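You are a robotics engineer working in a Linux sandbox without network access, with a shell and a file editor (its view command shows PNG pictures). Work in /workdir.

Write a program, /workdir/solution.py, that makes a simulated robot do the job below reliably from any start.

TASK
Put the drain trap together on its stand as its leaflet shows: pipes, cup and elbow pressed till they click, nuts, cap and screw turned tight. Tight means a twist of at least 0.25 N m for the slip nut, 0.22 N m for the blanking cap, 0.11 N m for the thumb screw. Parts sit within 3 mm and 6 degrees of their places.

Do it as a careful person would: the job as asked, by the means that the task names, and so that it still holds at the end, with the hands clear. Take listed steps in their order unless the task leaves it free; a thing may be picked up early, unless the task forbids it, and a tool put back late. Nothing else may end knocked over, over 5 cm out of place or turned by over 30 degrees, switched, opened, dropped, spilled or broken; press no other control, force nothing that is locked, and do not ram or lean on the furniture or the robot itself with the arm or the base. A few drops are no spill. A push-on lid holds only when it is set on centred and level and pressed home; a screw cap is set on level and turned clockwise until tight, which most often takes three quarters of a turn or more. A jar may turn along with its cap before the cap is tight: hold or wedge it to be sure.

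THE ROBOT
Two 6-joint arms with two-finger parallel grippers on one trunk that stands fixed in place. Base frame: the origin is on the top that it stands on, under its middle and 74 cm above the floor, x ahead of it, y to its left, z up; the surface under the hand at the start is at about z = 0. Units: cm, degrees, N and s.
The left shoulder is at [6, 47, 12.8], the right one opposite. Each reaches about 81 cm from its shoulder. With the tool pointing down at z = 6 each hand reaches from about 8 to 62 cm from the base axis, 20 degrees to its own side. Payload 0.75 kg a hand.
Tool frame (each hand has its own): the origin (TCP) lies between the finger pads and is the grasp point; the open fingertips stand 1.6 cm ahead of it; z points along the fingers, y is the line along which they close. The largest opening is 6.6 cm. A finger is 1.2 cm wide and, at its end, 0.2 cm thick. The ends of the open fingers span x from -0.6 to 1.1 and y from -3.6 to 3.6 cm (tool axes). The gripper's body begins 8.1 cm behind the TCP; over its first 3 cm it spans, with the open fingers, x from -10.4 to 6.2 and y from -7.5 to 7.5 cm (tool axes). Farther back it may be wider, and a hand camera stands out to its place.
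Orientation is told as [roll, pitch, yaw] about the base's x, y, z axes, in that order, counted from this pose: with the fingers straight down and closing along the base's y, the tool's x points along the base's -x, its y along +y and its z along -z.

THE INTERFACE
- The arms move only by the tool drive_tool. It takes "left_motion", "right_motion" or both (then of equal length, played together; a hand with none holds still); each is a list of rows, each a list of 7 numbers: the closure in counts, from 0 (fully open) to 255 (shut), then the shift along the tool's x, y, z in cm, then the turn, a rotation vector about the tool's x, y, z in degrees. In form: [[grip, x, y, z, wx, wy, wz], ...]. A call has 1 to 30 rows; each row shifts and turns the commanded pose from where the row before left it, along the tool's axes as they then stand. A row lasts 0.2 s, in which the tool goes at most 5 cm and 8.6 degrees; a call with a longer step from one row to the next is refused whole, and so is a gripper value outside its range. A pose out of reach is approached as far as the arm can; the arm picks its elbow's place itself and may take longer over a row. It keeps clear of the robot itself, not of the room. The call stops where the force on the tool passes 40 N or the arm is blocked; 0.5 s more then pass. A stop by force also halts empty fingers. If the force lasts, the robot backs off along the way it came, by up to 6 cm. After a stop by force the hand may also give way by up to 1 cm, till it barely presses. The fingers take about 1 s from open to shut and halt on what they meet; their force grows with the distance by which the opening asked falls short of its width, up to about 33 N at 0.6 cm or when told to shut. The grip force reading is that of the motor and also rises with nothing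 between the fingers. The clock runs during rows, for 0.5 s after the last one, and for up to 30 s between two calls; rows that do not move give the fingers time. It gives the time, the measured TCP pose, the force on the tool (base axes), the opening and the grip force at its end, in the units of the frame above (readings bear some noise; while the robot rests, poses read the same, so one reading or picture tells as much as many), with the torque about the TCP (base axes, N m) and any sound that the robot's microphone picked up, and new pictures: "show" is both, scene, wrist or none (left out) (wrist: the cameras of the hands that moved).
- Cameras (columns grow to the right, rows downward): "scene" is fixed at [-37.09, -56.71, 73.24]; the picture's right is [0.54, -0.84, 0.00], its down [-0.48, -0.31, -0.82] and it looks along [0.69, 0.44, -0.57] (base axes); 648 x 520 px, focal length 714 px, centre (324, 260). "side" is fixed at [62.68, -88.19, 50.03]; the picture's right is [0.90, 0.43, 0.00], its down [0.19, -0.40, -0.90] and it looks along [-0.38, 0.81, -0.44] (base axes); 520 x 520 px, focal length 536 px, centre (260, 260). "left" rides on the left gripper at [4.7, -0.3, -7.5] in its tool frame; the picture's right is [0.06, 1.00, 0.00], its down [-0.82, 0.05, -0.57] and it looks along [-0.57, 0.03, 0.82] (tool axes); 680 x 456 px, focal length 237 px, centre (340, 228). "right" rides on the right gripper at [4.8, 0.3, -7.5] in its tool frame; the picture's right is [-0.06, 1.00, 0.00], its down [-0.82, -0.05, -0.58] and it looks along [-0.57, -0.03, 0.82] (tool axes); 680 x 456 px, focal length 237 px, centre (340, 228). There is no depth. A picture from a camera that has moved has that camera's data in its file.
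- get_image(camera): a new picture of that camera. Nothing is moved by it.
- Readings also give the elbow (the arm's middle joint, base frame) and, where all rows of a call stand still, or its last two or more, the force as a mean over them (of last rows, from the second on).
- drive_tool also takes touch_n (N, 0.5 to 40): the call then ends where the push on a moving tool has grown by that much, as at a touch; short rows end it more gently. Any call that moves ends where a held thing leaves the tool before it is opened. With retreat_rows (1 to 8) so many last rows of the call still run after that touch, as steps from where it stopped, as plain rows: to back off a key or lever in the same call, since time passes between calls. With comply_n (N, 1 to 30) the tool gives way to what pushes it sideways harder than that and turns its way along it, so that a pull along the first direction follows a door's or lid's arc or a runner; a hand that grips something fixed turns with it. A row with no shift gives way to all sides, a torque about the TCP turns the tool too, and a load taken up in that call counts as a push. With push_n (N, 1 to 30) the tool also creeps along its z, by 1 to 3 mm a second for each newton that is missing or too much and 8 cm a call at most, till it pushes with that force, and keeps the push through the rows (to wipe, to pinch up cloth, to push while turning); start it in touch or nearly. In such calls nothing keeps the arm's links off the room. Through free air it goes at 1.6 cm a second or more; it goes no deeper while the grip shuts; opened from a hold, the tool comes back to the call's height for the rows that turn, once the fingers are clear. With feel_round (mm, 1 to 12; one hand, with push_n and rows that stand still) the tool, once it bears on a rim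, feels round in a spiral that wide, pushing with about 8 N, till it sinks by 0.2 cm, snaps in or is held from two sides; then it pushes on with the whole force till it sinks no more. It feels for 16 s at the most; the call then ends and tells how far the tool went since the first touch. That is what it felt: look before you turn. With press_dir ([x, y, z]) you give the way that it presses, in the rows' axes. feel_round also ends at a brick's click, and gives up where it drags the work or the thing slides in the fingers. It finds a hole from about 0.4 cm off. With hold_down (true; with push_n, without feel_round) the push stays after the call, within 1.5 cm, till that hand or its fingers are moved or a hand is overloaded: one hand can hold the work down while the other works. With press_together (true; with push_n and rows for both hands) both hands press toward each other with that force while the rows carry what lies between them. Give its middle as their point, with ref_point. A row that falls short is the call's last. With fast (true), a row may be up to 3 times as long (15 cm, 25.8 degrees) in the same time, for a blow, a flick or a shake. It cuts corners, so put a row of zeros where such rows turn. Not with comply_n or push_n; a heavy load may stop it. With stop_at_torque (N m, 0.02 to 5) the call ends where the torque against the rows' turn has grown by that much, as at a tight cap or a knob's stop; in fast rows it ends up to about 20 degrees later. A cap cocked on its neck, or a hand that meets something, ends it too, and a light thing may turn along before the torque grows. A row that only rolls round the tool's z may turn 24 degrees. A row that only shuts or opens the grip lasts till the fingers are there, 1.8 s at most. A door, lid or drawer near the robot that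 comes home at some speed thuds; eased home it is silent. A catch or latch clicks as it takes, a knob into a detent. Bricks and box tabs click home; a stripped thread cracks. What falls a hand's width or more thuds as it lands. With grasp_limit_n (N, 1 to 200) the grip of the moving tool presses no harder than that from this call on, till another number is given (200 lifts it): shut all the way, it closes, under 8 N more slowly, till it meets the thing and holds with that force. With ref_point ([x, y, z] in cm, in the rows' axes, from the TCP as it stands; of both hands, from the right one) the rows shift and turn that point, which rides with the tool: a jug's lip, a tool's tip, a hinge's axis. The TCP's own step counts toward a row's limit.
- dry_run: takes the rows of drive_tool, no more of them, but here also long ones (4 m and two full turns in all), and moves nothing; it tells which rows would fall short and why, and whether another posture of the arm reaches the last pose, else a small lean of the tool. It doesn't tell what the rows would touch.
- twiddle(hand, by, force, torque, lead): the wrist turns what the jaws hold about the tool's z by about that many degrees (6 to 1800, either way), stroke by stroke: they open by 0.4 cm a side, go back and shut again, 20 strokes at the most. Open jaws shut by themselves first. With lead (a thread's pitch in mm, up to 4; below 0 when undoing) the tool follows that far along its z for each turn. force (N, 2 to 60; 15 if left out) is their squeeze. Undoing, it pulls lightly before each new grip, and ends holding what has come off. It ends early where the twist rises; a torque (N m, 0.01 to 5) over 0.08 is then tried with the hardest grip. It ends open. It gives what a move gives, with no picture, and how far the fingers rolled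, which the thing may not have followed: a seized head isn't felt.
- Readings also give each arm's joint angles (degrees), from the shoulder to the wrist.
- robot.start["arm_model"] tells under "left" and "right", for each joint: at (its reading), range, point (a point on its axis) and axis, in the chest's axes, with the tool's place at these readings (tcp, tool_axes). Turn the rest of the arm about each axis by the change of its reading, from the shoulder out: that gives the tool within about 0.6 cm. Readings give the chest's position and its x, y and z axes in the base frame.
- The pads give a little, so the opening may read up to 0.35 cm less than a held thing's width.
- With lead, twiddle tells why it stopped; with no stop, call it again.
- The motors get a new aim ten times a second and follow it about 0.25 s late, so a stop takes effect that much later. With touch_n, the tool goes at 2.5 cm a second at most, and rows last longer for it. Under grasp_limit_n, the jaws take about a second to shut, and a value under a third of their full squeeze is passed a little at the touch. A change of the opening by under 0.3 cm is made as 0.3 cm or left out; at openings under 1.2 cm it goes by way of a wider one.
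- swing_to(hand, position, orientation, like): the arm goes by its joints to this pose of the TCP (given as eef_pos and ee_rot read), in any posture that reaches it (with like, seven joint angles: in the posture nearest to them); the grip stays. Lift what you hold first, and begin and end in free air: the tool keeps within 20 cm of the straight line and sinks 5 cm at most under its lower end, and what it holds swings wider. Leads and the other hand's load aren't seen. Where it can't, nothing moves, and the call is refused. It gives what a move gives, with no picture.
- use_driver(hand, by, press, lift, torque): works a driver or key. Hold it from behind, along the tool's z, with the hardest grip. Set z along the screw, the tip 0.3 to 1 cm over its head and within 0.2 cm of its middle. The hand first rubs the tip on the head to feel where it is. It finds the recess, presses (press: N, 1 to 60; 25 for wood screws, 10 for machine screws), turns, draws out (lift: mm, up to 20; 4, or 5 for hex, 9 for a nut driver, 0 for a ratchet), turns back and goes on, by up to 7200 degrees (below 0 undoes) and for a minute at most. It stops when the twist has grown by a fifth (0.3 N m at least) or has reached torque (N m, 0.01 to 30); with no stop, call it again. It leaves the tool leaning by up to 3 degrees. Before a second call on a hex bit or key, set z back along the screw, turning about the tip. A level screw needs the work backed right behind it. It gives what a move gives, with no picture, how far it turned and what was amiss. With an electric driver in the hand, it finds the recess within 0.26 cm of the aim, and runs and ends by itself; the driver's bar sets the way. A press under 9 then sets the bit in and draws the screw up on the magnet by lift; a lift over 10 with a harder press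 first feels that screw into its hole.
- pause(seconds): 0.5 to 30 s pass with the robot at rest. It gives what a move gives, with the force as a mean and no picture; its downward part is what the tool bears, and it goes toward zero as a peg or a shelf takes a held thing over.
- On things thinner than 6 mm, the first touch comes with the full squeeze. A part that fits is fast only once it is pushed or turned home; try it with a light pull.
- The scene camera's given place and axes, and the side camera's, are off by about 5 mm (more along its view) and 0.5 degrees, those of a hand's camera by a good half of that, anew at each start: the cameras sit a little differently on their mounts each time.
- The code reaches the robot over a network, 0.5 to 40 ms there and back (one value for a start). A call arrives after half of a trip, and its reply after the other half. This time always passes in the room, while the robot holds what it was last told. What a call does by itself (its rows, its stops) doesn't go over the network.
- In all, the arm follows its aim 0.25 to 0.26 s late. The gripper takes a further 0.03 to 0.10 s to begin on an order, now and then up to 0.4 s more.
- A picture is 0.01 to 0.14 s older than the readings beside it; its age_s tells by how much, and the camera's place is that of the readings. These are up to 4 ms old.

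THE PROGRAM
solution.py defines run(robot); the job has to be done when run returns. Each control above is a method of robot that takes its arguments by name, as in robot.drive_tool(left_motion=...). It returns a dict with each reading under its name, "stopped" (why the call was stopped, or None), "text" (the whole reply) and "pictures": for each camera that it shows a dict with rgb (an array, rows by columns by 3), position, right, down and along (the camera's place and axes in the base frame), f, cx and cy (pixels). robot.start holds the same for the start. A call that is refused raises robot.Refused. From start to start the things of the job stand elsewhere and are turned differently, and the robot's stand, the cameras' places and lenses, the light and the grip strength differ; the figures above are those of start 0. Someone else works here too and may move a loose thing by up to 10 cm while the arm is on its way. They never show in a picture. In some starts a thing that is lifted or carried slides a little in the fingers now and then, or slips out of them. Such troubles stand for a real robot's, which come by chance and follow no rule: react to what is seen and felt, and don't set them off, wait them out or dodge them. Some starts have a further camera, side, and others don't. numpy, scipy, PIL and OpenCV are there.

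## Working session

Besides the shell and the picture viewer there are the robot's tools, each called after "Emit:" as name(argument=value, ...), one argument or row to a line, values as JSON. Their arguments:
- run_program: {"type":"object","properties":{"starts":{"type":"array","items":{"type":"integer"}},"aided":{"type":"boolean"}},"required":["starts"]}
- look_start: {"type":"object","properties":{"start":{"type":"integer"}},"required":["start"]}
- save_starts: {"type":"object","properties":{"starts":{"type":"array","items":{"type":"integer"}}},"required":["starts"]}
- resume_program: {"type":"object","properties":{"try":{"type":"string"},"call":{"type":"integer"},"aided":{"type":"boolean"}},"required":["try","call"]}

Start 0 reads:
t: 0.0
left_eef_pos: [32.74, 13.62, 27.21]
left_ee_rot: [0.5, 0.3, -0.1]
left_wrist_force: [-0.4, 0.8, 0.5]
left_torque: [0.01, 0.01, -0.01]
left_finger_gap: 6.59
left_finger_force: 0.1
left_joint angles: [51.3, 15.7, 0.0, 60.6, 0.0, 104.3, 51.1]
left_elbow: [14.7, 36.19, 40.09]
right_eef_pos: [32.3, -14.59, 24.58]
right_ee_rot: [-0.6, 0.5, 0.0]
right_wrist_force: [0.1, -0.5, -0.3]
right_torque: [0.02, -0.02, 0.02]
right_finger_gap: 6.59
right_finger_force: 0.0
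right_joint angles: [50.9, 12.3, 0.0, 70.5, 0.0, 97.9, 50.9]
right_elbow: [13.71, -37.49, 40.81]
chest position: [0.0, 0.02, 12.8]
chest axes: [[1.0, 0.0, 0.0], [0.0, 1.0, 0.0], [0.0, 0.0, 1.0]]
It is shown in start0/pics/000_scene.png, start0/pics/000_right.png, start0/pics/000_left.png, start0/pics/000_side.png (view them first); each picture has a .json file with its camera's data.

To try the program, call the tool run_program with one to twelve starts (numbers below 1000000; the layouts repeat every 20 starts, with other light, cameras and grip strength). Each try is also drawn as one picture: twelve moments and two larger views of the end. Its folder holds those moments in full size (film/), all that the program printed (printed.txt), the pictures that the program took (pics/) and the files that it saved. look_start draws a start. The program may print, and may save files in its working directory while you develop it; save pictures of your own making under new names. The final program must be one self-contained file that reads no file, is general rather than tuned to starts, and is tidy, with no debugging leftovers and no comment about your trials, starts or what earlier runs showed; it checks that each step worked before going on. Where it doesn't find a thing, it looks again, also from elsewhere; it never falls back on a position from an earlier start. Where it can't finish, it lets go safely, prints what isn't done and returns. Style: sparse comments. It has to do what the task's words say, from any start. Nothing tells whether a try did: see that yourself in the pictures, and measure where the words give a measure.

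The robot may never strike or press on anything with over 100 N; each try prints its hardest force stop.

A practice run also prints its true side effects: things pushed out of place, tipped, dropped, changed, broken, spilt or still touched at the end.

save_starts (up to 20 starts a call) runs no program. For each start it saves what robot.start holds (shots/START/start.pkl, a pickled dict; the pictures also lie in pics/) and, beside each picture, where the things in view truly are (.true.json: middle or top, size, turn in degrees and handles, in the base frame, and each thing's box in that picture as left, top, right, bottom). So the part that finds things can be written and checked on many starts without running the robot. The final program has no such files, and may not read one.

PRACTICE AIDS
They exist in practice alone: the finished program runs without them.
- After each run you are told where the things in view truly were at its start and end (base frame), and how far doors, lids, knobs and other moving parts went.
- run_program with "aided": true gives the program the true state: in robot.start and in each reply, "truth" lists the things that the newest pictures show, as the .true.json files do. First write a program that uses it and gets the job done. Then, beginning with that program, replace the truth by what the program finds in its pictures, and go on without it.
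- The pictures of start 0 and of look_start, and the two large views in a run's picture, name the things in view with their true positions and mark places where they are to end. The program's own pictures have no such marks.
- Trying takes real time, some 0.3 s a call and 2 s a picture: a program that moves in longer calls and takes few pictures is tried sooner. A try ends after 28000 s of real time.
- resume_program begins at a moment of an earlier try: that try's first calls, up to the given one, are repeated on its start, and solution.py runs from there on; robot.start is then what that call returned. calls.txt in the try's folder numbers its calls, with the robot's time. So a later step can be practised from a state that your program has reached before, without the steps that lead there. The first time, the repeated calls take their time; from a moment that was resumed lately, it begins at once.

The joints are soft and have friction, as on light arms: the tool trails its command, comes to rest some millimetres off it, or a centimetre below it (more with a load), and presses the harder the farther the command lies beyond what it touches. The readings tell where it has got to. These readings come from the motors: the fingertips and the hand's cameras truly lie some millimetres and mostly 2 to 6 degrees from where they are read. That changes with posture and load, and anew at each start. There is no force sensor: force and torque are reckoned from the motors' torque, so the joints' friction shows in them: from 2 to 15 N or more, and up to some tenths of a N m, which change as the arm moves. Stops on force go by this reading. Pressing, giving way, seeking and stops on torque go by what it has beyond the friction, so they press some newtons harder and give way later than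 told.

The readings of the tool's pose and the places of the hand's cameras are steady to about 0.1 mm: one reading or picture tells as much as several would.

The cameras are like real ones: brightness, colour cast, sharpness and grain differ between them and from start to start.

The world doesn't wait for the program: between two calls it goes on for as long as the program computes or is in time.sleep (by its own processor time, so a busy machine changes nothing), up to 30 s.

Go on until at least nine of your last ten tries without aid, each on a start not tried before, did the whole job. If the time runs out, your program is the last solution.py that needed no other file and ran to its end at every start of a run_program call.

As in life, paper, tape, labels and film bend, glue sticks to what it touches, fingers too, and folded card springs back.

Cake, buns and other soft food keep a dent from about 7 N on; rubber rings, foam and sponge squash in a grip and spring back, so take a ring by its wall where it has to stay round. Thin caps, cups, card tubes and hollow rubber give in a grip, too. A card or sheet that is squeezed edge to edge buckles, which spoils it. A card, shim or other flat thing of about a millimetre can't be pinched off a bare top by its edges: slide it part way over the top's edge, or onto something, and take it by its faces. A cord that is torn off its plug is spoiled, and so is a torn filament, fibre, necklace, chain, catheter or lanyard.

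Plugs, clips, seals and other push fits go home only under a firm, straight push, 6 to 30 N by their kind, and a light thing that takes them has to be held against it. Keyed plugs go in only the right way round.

```bash
cd /workdir; ls -laR . | head -50; cat start0/pics/*.json; nproc; free -g; python3 -V
```

```text
.:
total 16
drwxr-xr-x  4 agent agent 4096 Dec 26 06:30 .
drwxr-xr-x 22 root  root  4096 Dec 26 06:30 ..
drwxr-xr-x  2 agent agent 4096 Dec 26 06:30 pics
drwxr-xr-x  3 agent agent 4096 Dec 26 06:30 start0

./pics:
total 8
drwxr-xr-x 2 agent agent 4096 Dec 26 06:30 .
drwxr-xr-x 4 agent agent 4096 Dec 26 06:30 ..

./start0:
total 12
drwxr-xr-x 3 agent agent 4096 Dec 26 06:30 .
drwxr-xr-x 4 agent agent 4096 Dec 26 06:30 ..
drwxr-xr-x 2 agent agent 4096 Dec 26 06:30 pics

./start0/pics:
total 1796
drwxr-xr-x 2 agent agent   4096 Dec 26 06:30 .
drwxr-xr-x 3 agent agent   4096 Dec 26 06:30 ..
-rw-r--r-- 1 agent agent    193 Jan  1  1970 000_left.json
-rw-r--r-- 1 agent agent 394761 Jan  1  1970 000_left.png
-rw-r--r-- 1 agent agent    197 Jan  1  1970 000_right.json
-rw-r--r-- 1 agent agent 416408 Jan  1  1970 000_right.png
-rw-r--r-- 1 agent agent    197 Jan  1  1970 000_scene.json
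-rw-r--r-- 1 agent agent 564381 Jan  1  1970 000_scene.png
-rw-r--r-- 1 agent agent    195 Jan  1  1970 000_side.json
-rw-r--r-- 1 agent agent 430375 Jan  1  1970 000_side.png
{"position": [28.07, 13.25, 34.78], "right": [-0.0573, 0.9983, 0.0085], "down": [0.8205, 0.0423, 0.57], "along": [0.5687, 0.0396, -0.8216], "f": 237.3, "cx": 340.0, "cy": 228.0, "age_s": 0.025}{"position": [27.64, -14.23, 32.18], "right": [0.0602, 0.9982, -0.0111], "down": [0.8219, -0.0432, 0.568], "along": [0.5665, -0.0433, -0.8229], "f": 237.3, "cx": 340.0, "cy": 228.0, "age_s": 0.039}{"position": [-37.09, -56.71, 73.24], "right": [0.5355, -0.8445, 0.0], "down": [-0.4831, -0.3064, -0.8202], "along": [0.6927, 0.4392, -0.5721], "f": 714.3, "cx": 324.0, "cy": 260.0, "age_s": 0.041}{"position": [62.68, -88.19, 50.03], "right": [0.9038, 0.4279, 0.0], "down": [0.1876, -0.3963, -0.8988], "along": [-0.3846, 0.8123, -0.4384], "f": 535.7, "cx": 260.0, "cy": 260.0, "age_s": 0.034}2
               total        used        free      shared  buff/cache   available
Mem:               3           0           3           0           0           3
Swap:              0           0           0
Python 3.13.15
```

View /workdir/start0/pics/000_scene.png

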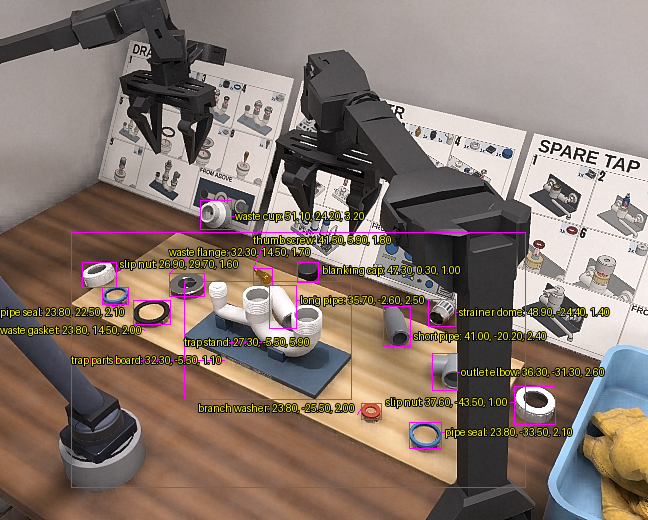

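View /workdir/start0/pics/000_side.png

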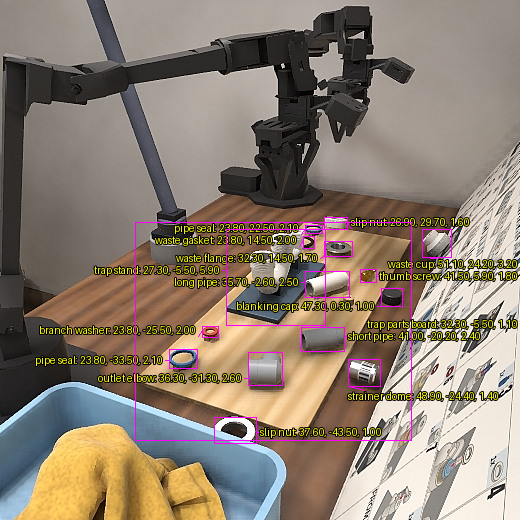

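View /workdir/start0/pics/000_left.png

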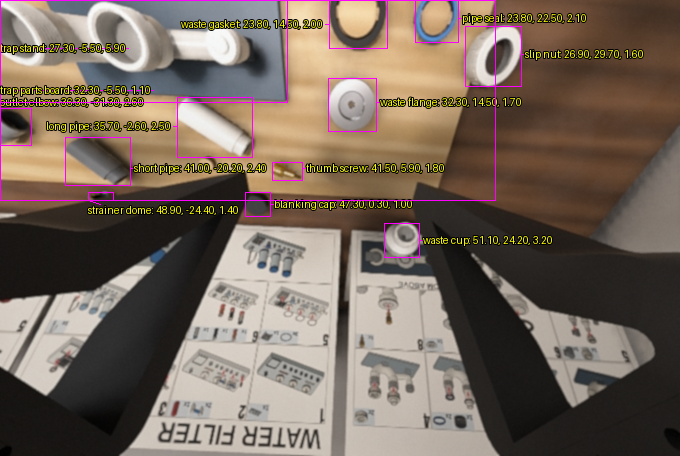

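View /workdir/start0/pics/000_right.png

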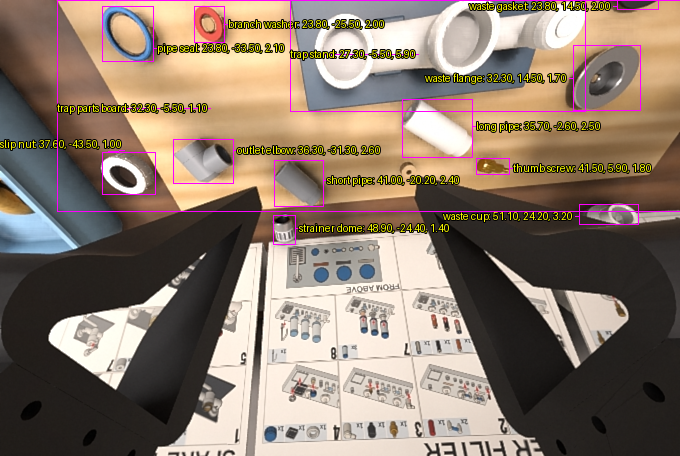

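Emit:
save_starts(
  starts=[0,1,2,3,4,5,6,7,8,9,10,11,12,13,14,15,16,17,18,19],
)

```text
shots/0: start.pkl, pics/000_scene.true.json, pics/000_right.true.json, pics/000_left.true.json, pics/000_side.true.json
shots/1: start.pkl, pics/000_scene.true.json, pics/000_right.true.json, pics/000_left.true.json, pics/000_side.true.json
shots/2: start.pkl, pics/000_scene.true.json, pics/000_right.true.json, pics/000_left.true.json, pics/000_side.true.json
shots/3: start.pkl, pics/000_scene.true.json, pics/000_right.true.json, pics/000_left.true.json, pics/000_side.true.json
shots/4: start.pkl, pics/000_scene.true.json, pics/000_right.true.json, pics/000_left.true.json, pics/000_side.true.json
shots/5: start.pkl, pics/000_scene.true.json, pics/000_right.true.json, pics/000_left.true.json, pics/000_side.true.json
shots/6: start.pkl, pics/000_scene.true.json, pics/000_right.true.json, pics/000_left.true.json, pics/000_side.true.json
shots/7: start.pkl, pics/000_scene.true.json, pics/000_right.true.json, pics/000_left.true.json, pics/000_side.true.json
shots/8: start.pkl, pics/000_scene.true.json, pics/000_right.true.json, pics/000_left.true.json, pics/000_side.true.json
shots/9: start.pkl, pics/000_scene.true.json, pics/000_right.true.json, pics/000_left.true.json, pics/000_side.true.json
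shots/10: start.pkl, pics/000_scene.true.json, pics/000_right.true.json, pics/000_left.true.json, pics/000_side.true.json
shots/11: start.pkl, pics/000_scene.true.json, pics/000_right.true.json, pics/000_left.true.json, pics/000_side.true.json
shots/12: start.pkl, pics/000_scene.true.json, pics/000_right.true.json, pics/000_left.true.json, pics/000_side.true.json
shots/13: start.pkl, pics/000_scene.true.json, pics/000_right.true.json, pics/000_left.true.json, pics/000_side.true.json
shots/14: start.pkl, pics/000_scene.true.json, pics/000_right.true.json, pics/000_left.true.json, pics/000_side.true.json
shots/15: start.pkl, pics/000_scene.true.json, pics/000_right.true.json, pics/000_left.true.json, pics/000_side.true.json
shots/16: start.pkl, pics/000_scene.true.json, pics/000_right.true.json, pics/000_left.true.json, pics/000_side.true.json
shots/17: start.pkl, pics/000_scene.true.json, pics/000_right.true.json, pics/000_left.true.json, pics/000_side.true.json
shots/18: start.pkl, pics/000_scene.true.json, pics/000_right.true.json, pics/000_left.true.json, pics/000_side.true.json
shots/19: start.pkl, pics/000_scene.true.json, pics/000_right.true.json, pics/000_left.true.json, pics/000_side.true.json
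```

```bash
cd /workdir; ls -R shots | head -40; ls pics | head; cat shots/0/pics/*scene.true.json 2>/dev/null | head -c 8000
```

```text
shots:
0
1
10
11
12
13
14
15
16
17
18
19
2
3
4
5
6
7
8
9

shots/0:
pics
start.pkl

shots/0/pics:
000_left.json
000_left.png
000_left.true.json
000_right.json
000_right.png
000_right.true.json
000_scene.json
000_scene.png
000_scene.true.json
000_side.json
000_side.png
000_side.true.json

{"time_s": 0.0, "things": [{"name": "pipe seal", "centre": [23.8, 22.5, 2.1], "size": [4.0, 4.0, 0.6], "yaw": -90.0, "tilt": 0, "foot_top_z": [1.8, 2.4], "box": [102, 287, 128, 304]}, {"name": "pipe seal", "centre": [23.8, -33.5, 2.1], "size": [4.0, 4.0, 0.6], "yaw": -90.0, "tilt": 0, "foot_top_z": [1.8, 2.4], "box": [409, 422, 441, 448]}, {"name": "branch washer", "centre": [23.8, -25.5, 2.0], "size": [2.5, 2.5, 0.4], "yaw": -90.0, "tilt": 0, "foot_top_z": [1.8, 2.2], "box": [362, 403, 381, 419]}, {"name": "waste gasket", "centre": [23.8, 14.5, 2.0], "size": [5.6, 5.6, 0.4], "yaw": -90.0, "tilt": 0, "foot_top_z": [1.8, 2.2], "box": [133, 300, 170, 324]}, {"name": "waste flange", "centre": [32.3, 14.5, 1.7], "size": [5.6, 5.6, 1.6], "yaw": -90.0, "tilt": 0, "foot_top_z": [0.9, 2.5], "box": [169, 273, 204, 296]}, {"name": "strainer dome", "centre": [48.9, -24.4, 1.4], "size": [2.9, 2.9, 3.8], "yaw": -94.0, "tilt": 89, "foot_top_z": [0.0, 2.9], "box": [428, 299, 455, 326]}, {"name": "long pipe", "centre": [35.7, -2.6, 2.5], "size": [3.1, 3.1, 8.2], "yaw": -34.0, "tilt": 90, "foot_top_z": [0.9, 4.0], "box": [269, 285, 296, 328]}, {"name": "short pipe", "centre": [41.0, -20.2, 2.4], "size": [3.1, 3.1, 6.2], "yaw": 111.0, "tilt": 90, "foot_top_z": [0.9, 4.0], "box": [383, 306, 410, 346]}, {"name": "slip nut", "centre": [26.9, 29.7, 1.6], "size": [5.0, 5.0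, 2.0], "yaw": -83.0, "tilt": 15, "foot_top_z": [-0.1, 3.3], "box": [82, 262, 116, 287]}, {"name": "slip nut", "centre": [37.6, -43.5, 1.0], "size": [5.0, 5.0, 2.0], "yaw": 170.0, "tilt": 0, "foot_top_z": [0.0, 2.0], "box": [514, 386, 555, 424]}, {"name": "outlet elbow", "centre": [36.3, -31.3, 2.6], "size": [5.0, 3.5, 4.6], "yaw": 111.0, "tilt": 90, "foot_top_z": [0.5, 4.6], "box": [432, 353, 457, 390]}, {"name": "blanking cap", "centre": [47.3, 0.3, 1.0], "size": [3.6, 3.6, 1.9], "yaw": 134.0, "tilt": 0, "foot_top_z": [0.0, 1.9], "box": [297, 262, 318, 282]}, {"name": "waste cup", "centre": [51.1, 24.2, 3.2], "size": [5.2, 5.2, 4.2], "yaw": -47.0, "tilt": 123, "foot_top_z": [-0.9, 7.3], "box": [200, 200, 231, 229]}, {"name": "thumb screw", "centre": [41.5, 5.9, 1.8], "size": [1.8, 1.8, 4.1], "yaw": 85.0, "tilt": 90, "foot_top_z": [0.9, 2.7], "box": [253, 268, 272, 285]}, {"name": "trap stand", "centre": [27.3, -5.5, 5.9], "size": [24.0, 10.0, 10.0], "yaw": -90.0, "tilt": 0, "foot_top_z": [0.9, 10.9], "box": [184, 281, 351, 399]}, {"name": "trap parts board", "centre": [32.3, -5.5, 1.1], "size": [68.0, 26.0, 2.2], "yaw": -90.0, "tilt": 0, "foot_top_z": [0.0, 2.2], "box": [71, 232, 525, 487]}]}
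```

```bash
cd /workdir; cat > show_true.py <<'E'
import json,glob,sys
for s in range(20):
    things={}
    for cam in ['scene','side','left','right']:
        try: d=json.load(open(f'shots/{s}/pics/000_{cam}.true.json'))
        except: continue
        for t in d['things']:
            things[(t['name'],tuple(t['centre']))]=t
    print('---',s, [c.split('_')[-1] for c in glob.glob(f'shots/{s}/pics/*.png')])
    for k,t in sorted(things.items()):
        print(f"  {t['name']:18s} {t['centre']} yaw {t['yaw']} tilt {t['tilt']} z {t['foot_top_z']} ", t['size'] if s<2 else '', {a:b for a,b in t.items() if a not in('name','centre','size','yaw','tilt','foot_top_z','box')} or '')
E
python3 show_true.py
```

```text
--- 0 ['scene.png', 'left.png', 'right.png', 'side.png']
  blanking cap       [47.3, 0.3, 1.0] yaw 134.0 tilt 0 z [0.0, 1.9]  [3.6, 3.6, 1.9] 
  branch washer      [23.8, -25.5, 2.0] yaw -90.0 tilt 0 z [1.8, 2.2]  [2.5, 2.5, 0.4] 
  long pipe          [35.7, -2.6, 2.5] yaw -34.0 tilt 90 z [0.9, 4.0]  [3.1, 3.1, 8.2] 
  outlet elbow       [36.3, -31.3, 2.6] yaw 111.0 tilt 90 z [0.5, 4.6]  [5.0, 3.5, 4.6] 
  pipe seal          [23.8, -33.5, 2.1] yaw -90.0 tilt 0 z [1.8, 2.4]  [4.0, 4.0, 0.6] 
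  pipe seal          [23.8, 22.5, 2.1] yaw -90.0 tilt 0 z [1.8, 2.4]  [4.0, 4.0, 0.6] 
  short pipe         [41.0, -20.2, 2.4] yaw 111.0 tilt 90 z [0.9, 4.0]  [3.1, 3.1, 6.2] 
  slip nut           [26.9, 29.7, 1.6] yaw -83.0 tilt 15 z [-0.1, 3.3]  [5.0, 5.0, 2.0] 
  slip nut           [37.6, -43.5, 1.0] yaw 170.0 tilt 0 z [0.0, 2.0]  [5.0, 5.0, 2.0] 
  strainer dome      [48.9, -24.4, 1.4] yaw -94.0 tilt 89 z [0.0, 2.9]  [2.9, 2.9, 3.8] 
  thumb screw        [41.5, 5.9, 1.8] yaw 85.0 tilt 90 z [0.9, 2.7]  [1.8, 1.8, 4.1] 
  trap parts board   [32.3, -5.5, 1.1] yaw -90.0 tilt 0 z [0.0, 2.2]  [68.0, 26.0, 2.2] 
  trap stand         [27.3, -5.5, 5.9] yaw -90.0 tilt 0 z [0.9, 10.9]  [24.0, 10.0, 10.0] 
  waste cup          [51.1, 24.2, 3.2] yaw -47.0 tilt 123 z [-0.9, 7.3]  [5.2, 5.2, 4.2] 
  waste flange       [32.3, 14.5, 1.7] yaw -90.0 tilt 0 z [0.9, 2.5]  [5.6, 5.6, 1.6] 
  waste gasket       [23.8, 14.5, 2.0] yaw -90.0 tilt 0 z [1.8, 2.2]  [5.6, 5.6, 0.4] 
--- 1 ['scene.png', 'left.png', 'right.png', 'side.png']
  blanking cap       [49.6, -21.6, 1.9] yaw 12.0 tilt 0 z [0.9, 2.8]  [3.6, 3.6, 1.9] 
  branch washer      [28.8, -25.5, 2.0] yaw -90.0 tilt 0 z [1.8, 2.2]  [2.5, 2.5, 0.4] 
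  long pipe          [53.8, 8.9, 1.5] yaw -93.0 tilt 90 z [0.0, 3.1]  [3.1, 3.1, 8.2] 
  outlet elbow       [44.7, -41.1, 2.1] yaw -172.0 tilt 75 z [-1.0, 5.1]  [5.0, 3.5, 4.6] 
  pipe seal          [28.8, -33.5, 2.1] yaw -90.0 tilt 0 z [1.8, 2.4]  [4.0, 4.0, 0.6] 
  pipe seal          [28.8, 22.5, 2.1] yaw -90.0 tilt 0 z [1.8, 2.4]  [4.0, 4.0, 0.6] 
  short pipe         [52.5, -15.2, 1.9] yaw 0.0 tilt 102 z [-0.4, 4.3]  [3.1, 3.1, 6.2] 
  slip nut           [39.5, 26.4, 1.9] yaw 143.0 tilt 0 z [0.9, 2.9]  [5.0, 5.0, 2.0] 
  slip nut           [49.0, -31.9, 1.9] yaw 40.0 tilt 0 z [0.9, 2.9]  [5.0, 5.0, 2.0] 
  strainer dome      [37.2, -20.4, 2.8] yaw 83.0 tilt 0 z [0.9, 4.7]  [2.9, 2.9, 3.8] 
  thumb screw        [36.2, 9.3, 1.8] yaw 138.0 tilt 90 z [0.7, 2.8]  [1.8, 1.8, 4.1] 
  trap parts board   [37.3, -5.5, 1.1] yaw -90.0 tilt 0 z [0.0, 2.2]  [68.0, 26.0, 2.2] 
  trap stand         [32.3, -5.5, 5.9] yaw -90.0 tilt 0 z [0.9, 10.9]  [24.0, 10.0, 10.0] 
  waste cup          [53.4, 26.9, 2.4] yaw -110.0 tilt 72 z [-1.8, 6.5]  [5.2, 5.2, 4.2] 
  waste flange       [44.6, 0.2, 1.7] yaw -168.0 tilt 0 z [0.9, 2.5]  [5.6, 5.6, 1.6] 
  waste gasket       [28.8, 14.5, 2.0] yaw -90.0 tilt 0 z [1.8, 2.2]  [5.6, 5.6, 0.4] 
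--- 2 ['scene.png', 'left.png', 'right.png', 'side.png']
  blanking cap       [52.0, -3.3, 1.4] yaw -158.0 tilt 16 z [-0.2, 3.0]   
  branch washer      [28.8, -25.5, 2.0] yaw -90.0 tilt 0 z [1.8, 2.2]   
  long pipe          [51.9, 9.9, 2.1] yaw 0.0 tilt 102 z [-0.3, 4.6]   
  outlet elbow       [44.4, -34.1, 2.6] yaw 21.0 tilt 90 z [0.5, 4.6]   
  pipe seal          [28.8, -33.5, 2.1] yaw -90.0 tilt 0 z [1.8, 2.4]   
  pipe seal          [28.8, 22.5, 2.1] yaw -90.0 tilt 0 z [1.8, 2.4]   
  short pipe         [49.0, -27.2, 2.4] yaw -11.0 tilt 90 z [0.9, 4.0]   
  slip nut           [35.9, -44.5, 1.0] yaw 10.0 tilt 0 z [0.0, 2.0]   
  slip nut           [42.4, 29.6, 1.6] yaw -178.0 tilt 15 z [0.0, 3.3]   
  strainer dome      [47.5, -19.9, 2.8] yaw 32.0 tilt 0 z [0.9, 4.7]   
  thumb screw        [40.2, -4.2, 1.8] yaw -163.0 tilt 90 z [0.9, 2.7]   
  trap parts board   [37.3, -5.5, 1.1] yaw -90.0 tilt 0 z [0.0, 2.2]   
  trap stand         [32.3, -5.5, 5.9] yaw -90.0 tilt 0 z [0.9, 10.9]   
  waste cup          [37.7, 16.0, 3.0] yaw 167.0 tilt 0 z [0.9, 5.2]   
  waste flange       [44.7, 7.5, 1.7] yaw 83.0 tilt 0 z [0.9, 2.5]   
  waste gasket       [28.8, 14.5, 2.0] yaw -90.0 tilt 0 z [1.8, 2.2]   
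--- 3 ['scene.png', 'left.png', 'right.png', 'side.png']
  blanking cap       [34.7, -26.2, 1.9] yaw 29.0 tilt 0 z [0.9, 2.8]   
  branch washer      [28.8, -25.5, 2.0] yaw -90.0 tilt 0 z [1.8, 2.2]   
  long pipe          [53.4, 11.2, 1.6] yaw 16.0 tilt 90 z [-0.3, 3.6]   
  outlet elbow       [46.3, -37.4, 2.6] yaw 86.0 tilt 90 z [0.5, 4.6]   
  pipe seal          [28.8, -33.5, 2.1] yaw -90.0 tilt 0 z [1.8, 2.4]   
  pipe seal          [28.8, 22.5, 2.1] yaw -90.0 tilt 0 z [1.8, 2.4]   
  short pipe         [43.6, -9.3, 2.4] yaw 176.0 tilt 90 z [0.9, 4.0]   
  slip nut           [35.7, -35.3, 1.9] yaw -51.0 tilt 0 z [0.9, 2.9]   
  slip nut           [51.1, 23.1, 1.7] yaw 142.0 tilt 17 z [-0.3, 3.7]   
  strainer dome      [49.1, 5.2, 2.8] yaw -95.0 tilt 0 z [0.9, 4.7]   
  thumb screw        [54.0, -13.0, 0.9] yaw 103.0 tilt 90 z [0.0, 1.8]   
  trap parts board   [37.3, -5.5, 1.1] yaw -90.0 tilt 0 z [0.0, 2.2]   
  trap stand         [32.3, -5.5, 5.9] yaw -90.0 tilt 0 z [0.9, 10.9]   
  waste cup          [35.1, 34.8, 2.1] yaw 153.0 tilt 0 z [0.0, 4.3]   
  waste flange       [52.2, -1.9, 1.2] yaw 18.0 tilt 14 z [-0.4, 2.7]   
  waste gasket       [28.8, 14.5, 2.0] yaw -90.0 tilt 0 z [1.8, 2.2]   
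--- 4 ['scene.png', 'left.png', 'right.png', 'side.png']
  blanking cap       [46.6, -18.7, 1.9] yaw -159.0 tilt 0 z [0.9, 2.8]   
  branch washer      [28.8, -25.5, 2.0] yaw -90.0 tilt 0 z [1.8, 2.2]   
  long pipe          [55.8, 7.8, 1.5] yaw 14.0 tilt 90 z [0.0, 3.1]   
  outlet elbow       [47.0, -37.3, 2.6] yaw 46.0 tilt 90 z [0.5, 4.6]   
  pipe seal          [28.8, -33.5, 2.1] yaw -90.0 tilt 0 z [1.8, 2.4]   
  pipe seal          [28.8, 22.5, 2.1] yaw -90.0 tilt 0 z [1.8, 2.4]   
  short pipe         [52.2, -26.9, 2.1] yaw 0.0 tilt 79 z [0.0, 4.3]   
  slip nut           [26.7, 29.0, 1.8] yaw -179.0 tilt 19 z [0.0, 3.6]   
  slip nut           [38.0, -40.8, 1.6] yaw 95.0 tilt 14 z [0.0, 3.3]   
  strainer dome      [53.4, -8.7, 1.4] yaw -98.0 tilt 89 z [0.0, 2.9]   
  thumb screw        [47.5, 1.3, 1.8] yaw 153.0 tilt 90 z [0.7, 2.8]   
  trap parts board   [37.3, -5.5, 1.1] yaw -90.0 tilt 0 z [0.0, 2.2]   
  trap stand         [32.3, -5.5, 5.9] yaw -90.0 tilt 0 z [0.9, 10.9]   
  waste cup          [36.0, 21.2, 3.0] yaw 10.0 tilt 0 z [0.9, 5.2]   
  waste flange       [37.3, 12.1, 1.7] yaw 139.0 tilt 0 z [0.9, 2.5]   
  waste gasket       [28.8, 14.5, 2.0] yaw -90.0 tilt 0 z [1.8, 2.2]   
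--- 5 ['scene.png', 'left.png', 'right.png', 'side.png']
  blanking cap       [47.8, -20.7, 1.9] yaw 140.0 tilt 0 z [0.9, 2.8]   
  branch washer      [28.8, -20.5, 2.0] yaw -90.0 tilt 0 z [1.8, 2.2]   
  long pipe          [35.4, 18.8, 2.4] yaw 165.0 tilt 90 z [0.9, 4.0]   
  outlet elbow       [49.0, -34.4, 2.5] yaw -114.0 tilt 91 z [0.3, 4.7]   
  pipe seal          [28.8, -28.5, 2.1] yaw -90.0 tilt 0 z [1.8, 2.4]   
  pipe seal          [28.8, 27.5, 2.1] yaw -90.0 tilt 0 z [1.8, 2.4]   
  short pipe         [44.6, -14.3, 2.4] yaw -101.0 tilt 90 z [0.9, 4.0]   
  slip nut           [37.3, -28.5, 1.9] yaw -90.0 tilt 0 z [0.9, 2.9]   
  slip nut           [42.7, 29.9, 1.9] yaw 100.0 tilt 0 z [0.9, 2.9]   
  strainer dome      [53.8, -17.0, 1.9] yaw 14.0 tilt 0 z [0.0, 3.8]   
  thumb screw        [53.9, 3.4, 0.9] yaw 166.0 tilt 90 z [0.0, 1.8]   
  trap parts board   [37.3, -0.5, 1.1] yaw -90.0 tilt 0 z [0.0, 2.2]   
  trap stand         [32.3, -0.5, 5.9] yaw -90.0 tilt 0 z [0.9, 10.9]   
  waste cup          [53.5, 31.8, 2.3] yaw -179.0 tilt 71 z [-0.8, 5.5]   
  waste flange       [51.1, -4.9, 1.4] yaw 178.0 tilt 25 z [-0.6, 3.3]   
  waste gasket       [28.8, 19.5, 2.0] yaw -90.0 tilt 0 z [1.8, 2.2]   
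--- 6 ['scene.png', 'left.png', 'right.png', 'side.png']
  blanking cap       [51.3, -9.8, 1.5] yaw -127.0 tilt 22 z [-0.3, 3.3]   
  branch washer      [28.8, -15.5, 2.0] yaw -90.0 tilt 0 z [1.8, 2.2]   
  long pipe          [47.4, 11.8, 2.4] yaw -177.0 tilt 90 z [0.9, 4.0]   
  outlet elbow       [53.1, -22.8, 1.9] yaw 59.0 tilt 102 z [-0.6, 4.4]   
  pipe seal          [28.8, -23.5, 2.1] yaw -90.0 tilt 0 z [1.8, 2.4]   
  pipe seal          [28.8, 32.5, 2.1] yaw -90.0 tilt 0 z [1.8, 2.4]   
  short pipe         [43.1, 2.3, 2.5] yaw -146.0 tilt 90 z [0.3, 4.7]   
  slip nut           [31.7, 45.5, 1.0] yaw -87.0 tilt 0 z [0.0, 2.0]   
  slip nut           [34.5, -33.6, 1.0] yaw -167.0 tilt 0 z [0.0, 2.0]   
  strainer dome      [43.0, -11.1, 2.8] yaw 32.0 tilt 0 z [0.9, 4.7]   
  thumb screw        [43.3, 18.8, 1.8] yaw -139.0 tilt 90 z [0.7, 2.8]   
  washing basket     [37.8, -51.0, 4.0] yaw 0.0 tilt 0 z [0.0, 8.0]   
  waste cup          [44.0, 48.1, 2.1] yaw -170.0 tilt 180 z [0.0, 4.3]   
  waste flange       [36.4, 21.4, 1.7] yaw -85.0 tilt 0 z [0.9, 2.5]   
  waste gasket       [28.8, 24.5, 2.0] yaw -90.0 tilt 0 z [1.8, 2.2]   Traceback (most recent call last):
  File "/workdir/show_true.py", line 11, in <module>
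    print(f"  {t['name']:18s} {t['centre']} yaw {t['yaw']} tilt {t['tilt']} z {t['foot_top_z']} ", t['size'] if s<2 else '', {a:b for a,b in t.items() if a not in('name','centre','size','yaw','tilt','foot_top_z','box')} or '')
                                                 ~^^^^^^^
KeyError: 'yaw'
```

```bash
cd /workdir; python3 -c "
import pickle,numpy as np
d=pickle.load(open('shots/0/start.pkl','rb'))
for k,v in d.items():
    if k=='pictures':
        for c,p in v.items(): print(c,{a:(b.shape if a=='rgb' else b) for a,b in p.items()})
    else: print(k,repr(v))
"; pip list 2>/dev/null
```

```text
stopped None
text 't: 0.0\nleft_eef_pos: [32.74, 13.62, 27.21]\nleft_ee_rot: [0.5, 0.3, -0.1]\nleft_wrist_force: [-0.4, 0.8, 0.5]\nleft_torque: [0.01, 0.01, -0.01]\nleft_finger_gap: 6.59\nleft_finger_force: 0.1\nleft_joint angles: [51.3, 15.7, 0.0, 60.6, 0.0, 104.3, 51.1]\nleft_elbow: [14.7, 36.19, 40.09]\nright_eef_pos: [32.3, -14.59, 24.58]\nright_ee_rot: [-0.6, 0.5, 0.0]\nright_wrist_force: [0.1, -0.5, -0.3]\nright_torque: [0.02, -0.02, 0.02]\nright_finger_gap: 6.59\nright_finger_force: 0.0\nright_joint angles: [50.9, 12.3, 0.0, 70.5, 0.0, 97.9, 50.9]\nright_elbow: [13.71, -37.49, 40.81]\nchest position: [0.0, 0.02, 12.8]\nchest axes: [[1.0, 0.0, 0.0], [0.0, 1.0, 0.0], [0.0, 0.0, 1.0]]'
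t 0.0
left_eef_pos [32.74, 13.62, 27.21]
left_ee_rot [0.5, 0.3, -0.1]
left_wrist_force [-0.4, 0.8, 0.5]
left_torque [0.01, 0.01, -0.01]
left_finger_gap 6.59
left_finger_force 0.1
left_joint angles [51.3, 15.7, 0.0, 60.6, 0.0, 104.3, 51.1]
left_elbow [14.7, 36.19, 40.09]
right_eef_pos [32.3, -14.59, 24.58]
right_ee_rot [-0.6, 0.5, 0.0]
right_wrist_force [0.1, -0.5, -0.3]
right_torque [0.02, -0.02, 0.02]
right_finger_gap 6.59
right_finger_force 0.0
right_joint angles [50.9, 12.3, 0.0, 70.5, 0.0, 97.9, 50.9]
right_elbow [13.71, -37.49, 40.81]
chest position [0.0, 0.02, 12.8]
chest axes [[1.0, 0.0, 0.0], [0.0, 1.0, 0.0], [0.0, 0.0, 1.0]]
scene {'position': array([-37.09, -56.71,  73.24]), 'right': array([ 0.5355, -0.8445,  0.    ]), 'down': array([-0.4831, -0.3064, -0.8202]), 'along': array([ 0.6927,  0.4392, -0.5721]), 'f': 714.3, 'cx': 324.0, 'cy': 260.0, 'age_s': 0.041, 'rgb': (520, 648, 3)}
right {'position': array([ 27.64, -14.23,  32.18]), 'right': array([ 0.0602,  0.9982, -0.0111]), 'down': array([ 0.8219, -0.0432,  0.568 ]), 'along': array([ 0.5665, -0.0433, -0.8229]), 'f': 237.3, 'cx': 340.0, 'cy': 228.0, 'age_s': 0.039, 'rgb': (456, 680, 3)}
left {'position': array([28.07, 13.25, 34.78]), 'right': array([-0.0573,  0.9983,  0.0085]), 'down': array([0.8205, 0.0423, 0.57  ]), 'along': array([ 0.5687,  0.0396, -0.8216]), 'f': 237.3, 'cx': 340.0, 'cy': 228.0, 'age_s': 0.025, 'rgb': (456, 680, 3)}
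side {'position': array([ 62.68, -88.19,  50.03]), 'right': array([0.9038, 0.4279, 0.    ]), 'down': array([ 0.1876, -0.3963, -0.8988]), 'along': array([-0.3846,  0.8123, -0.4384]), 'f': 535.7, 'cx': 260.0, 'cy': 260.0, 'age_s': 0.034, 'rgb': (520, 520, 3)}
arm_model {'left': {'at': [51.29, 15.71, 0.0, 60.56, 0.0, 104.35, 51.12], 'range': [[-175.0, 175.0], [-104.0, 70.0], [0.0, 0.0], [2.0, 178.0], [-175.0, 175.0], [-105.0, 126.0], [-175.0, 175.0]], 'point': [[6.0, 47.0, -4.8], [6.0, 47.0, 0.0], [6.0, 47.0, 0.0], [14.66, 36.19, 27.27], [26.81, 21.03, 32.02], [32.89, 13.45, 34.39], [32.82, 13.53, 23.91]], 'axis': [[0.0, 0.0, -1.0], [0.7804, 0.6253, 0.0], [0.0, 0.0, 0.0], [0.7804, 0.6253, 0.0], [-0.6075, 0.7581, -0.2373], [0.7804, 0.6253, -0.0001], [0.0068, -0.0084, 0.9999]], 'slides': [False, False, False, False, False, False, False], 'tcp': [32.76, 13.61, 14.41], 'tool_axes': [[-1.0, 0.0022, 0.006], [0.0023, 1.0, 0.0084], [-0.006, 0.0084, -0.9999]]}, 'right': {'at': [50.94, 12.33, 0.0, 70.54, 0.03, 97.91, 50.89], 'range': [[-175.0, 175.0], [-104.0, 70.0], [0.0, 0.0], [2.0, 178.0], [-175.0, 175.0], [-105.0, 126.0], [-175.0, 175.0]], 'point': [[6.0, -47.0, -4.8], [6.0, -47.0, 0.0], [6.0, -47.0, 0.0], [13.7, -37.51, 28.04], [26.21, -22.1, 30.52], [32.46, -14.39, 31.76], [32.37, -14.5, 21.29]], 'axis': [[0.0, 0.0, 1.0], [-0.7765, 0.6301, 0.0], [0.0, 0.0, 0.0], [-0.7765, 0.6301, 0.0], [0.6253, 0.7705, 0.1241], [-0.7765, 0.6301, 0.0004], [-0.009, -0.0103, -0.9999]], 'slides': [False, False, False, False, False, False, False], 'tcp': [32.29, -14.6, 11.79], 'tool_axes': [[-1.0, -0.0002, 0.0082], [-0.0002, 0.9999, -0.0103], [-0.0082, -0.0103, -0.9999]]}}
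```

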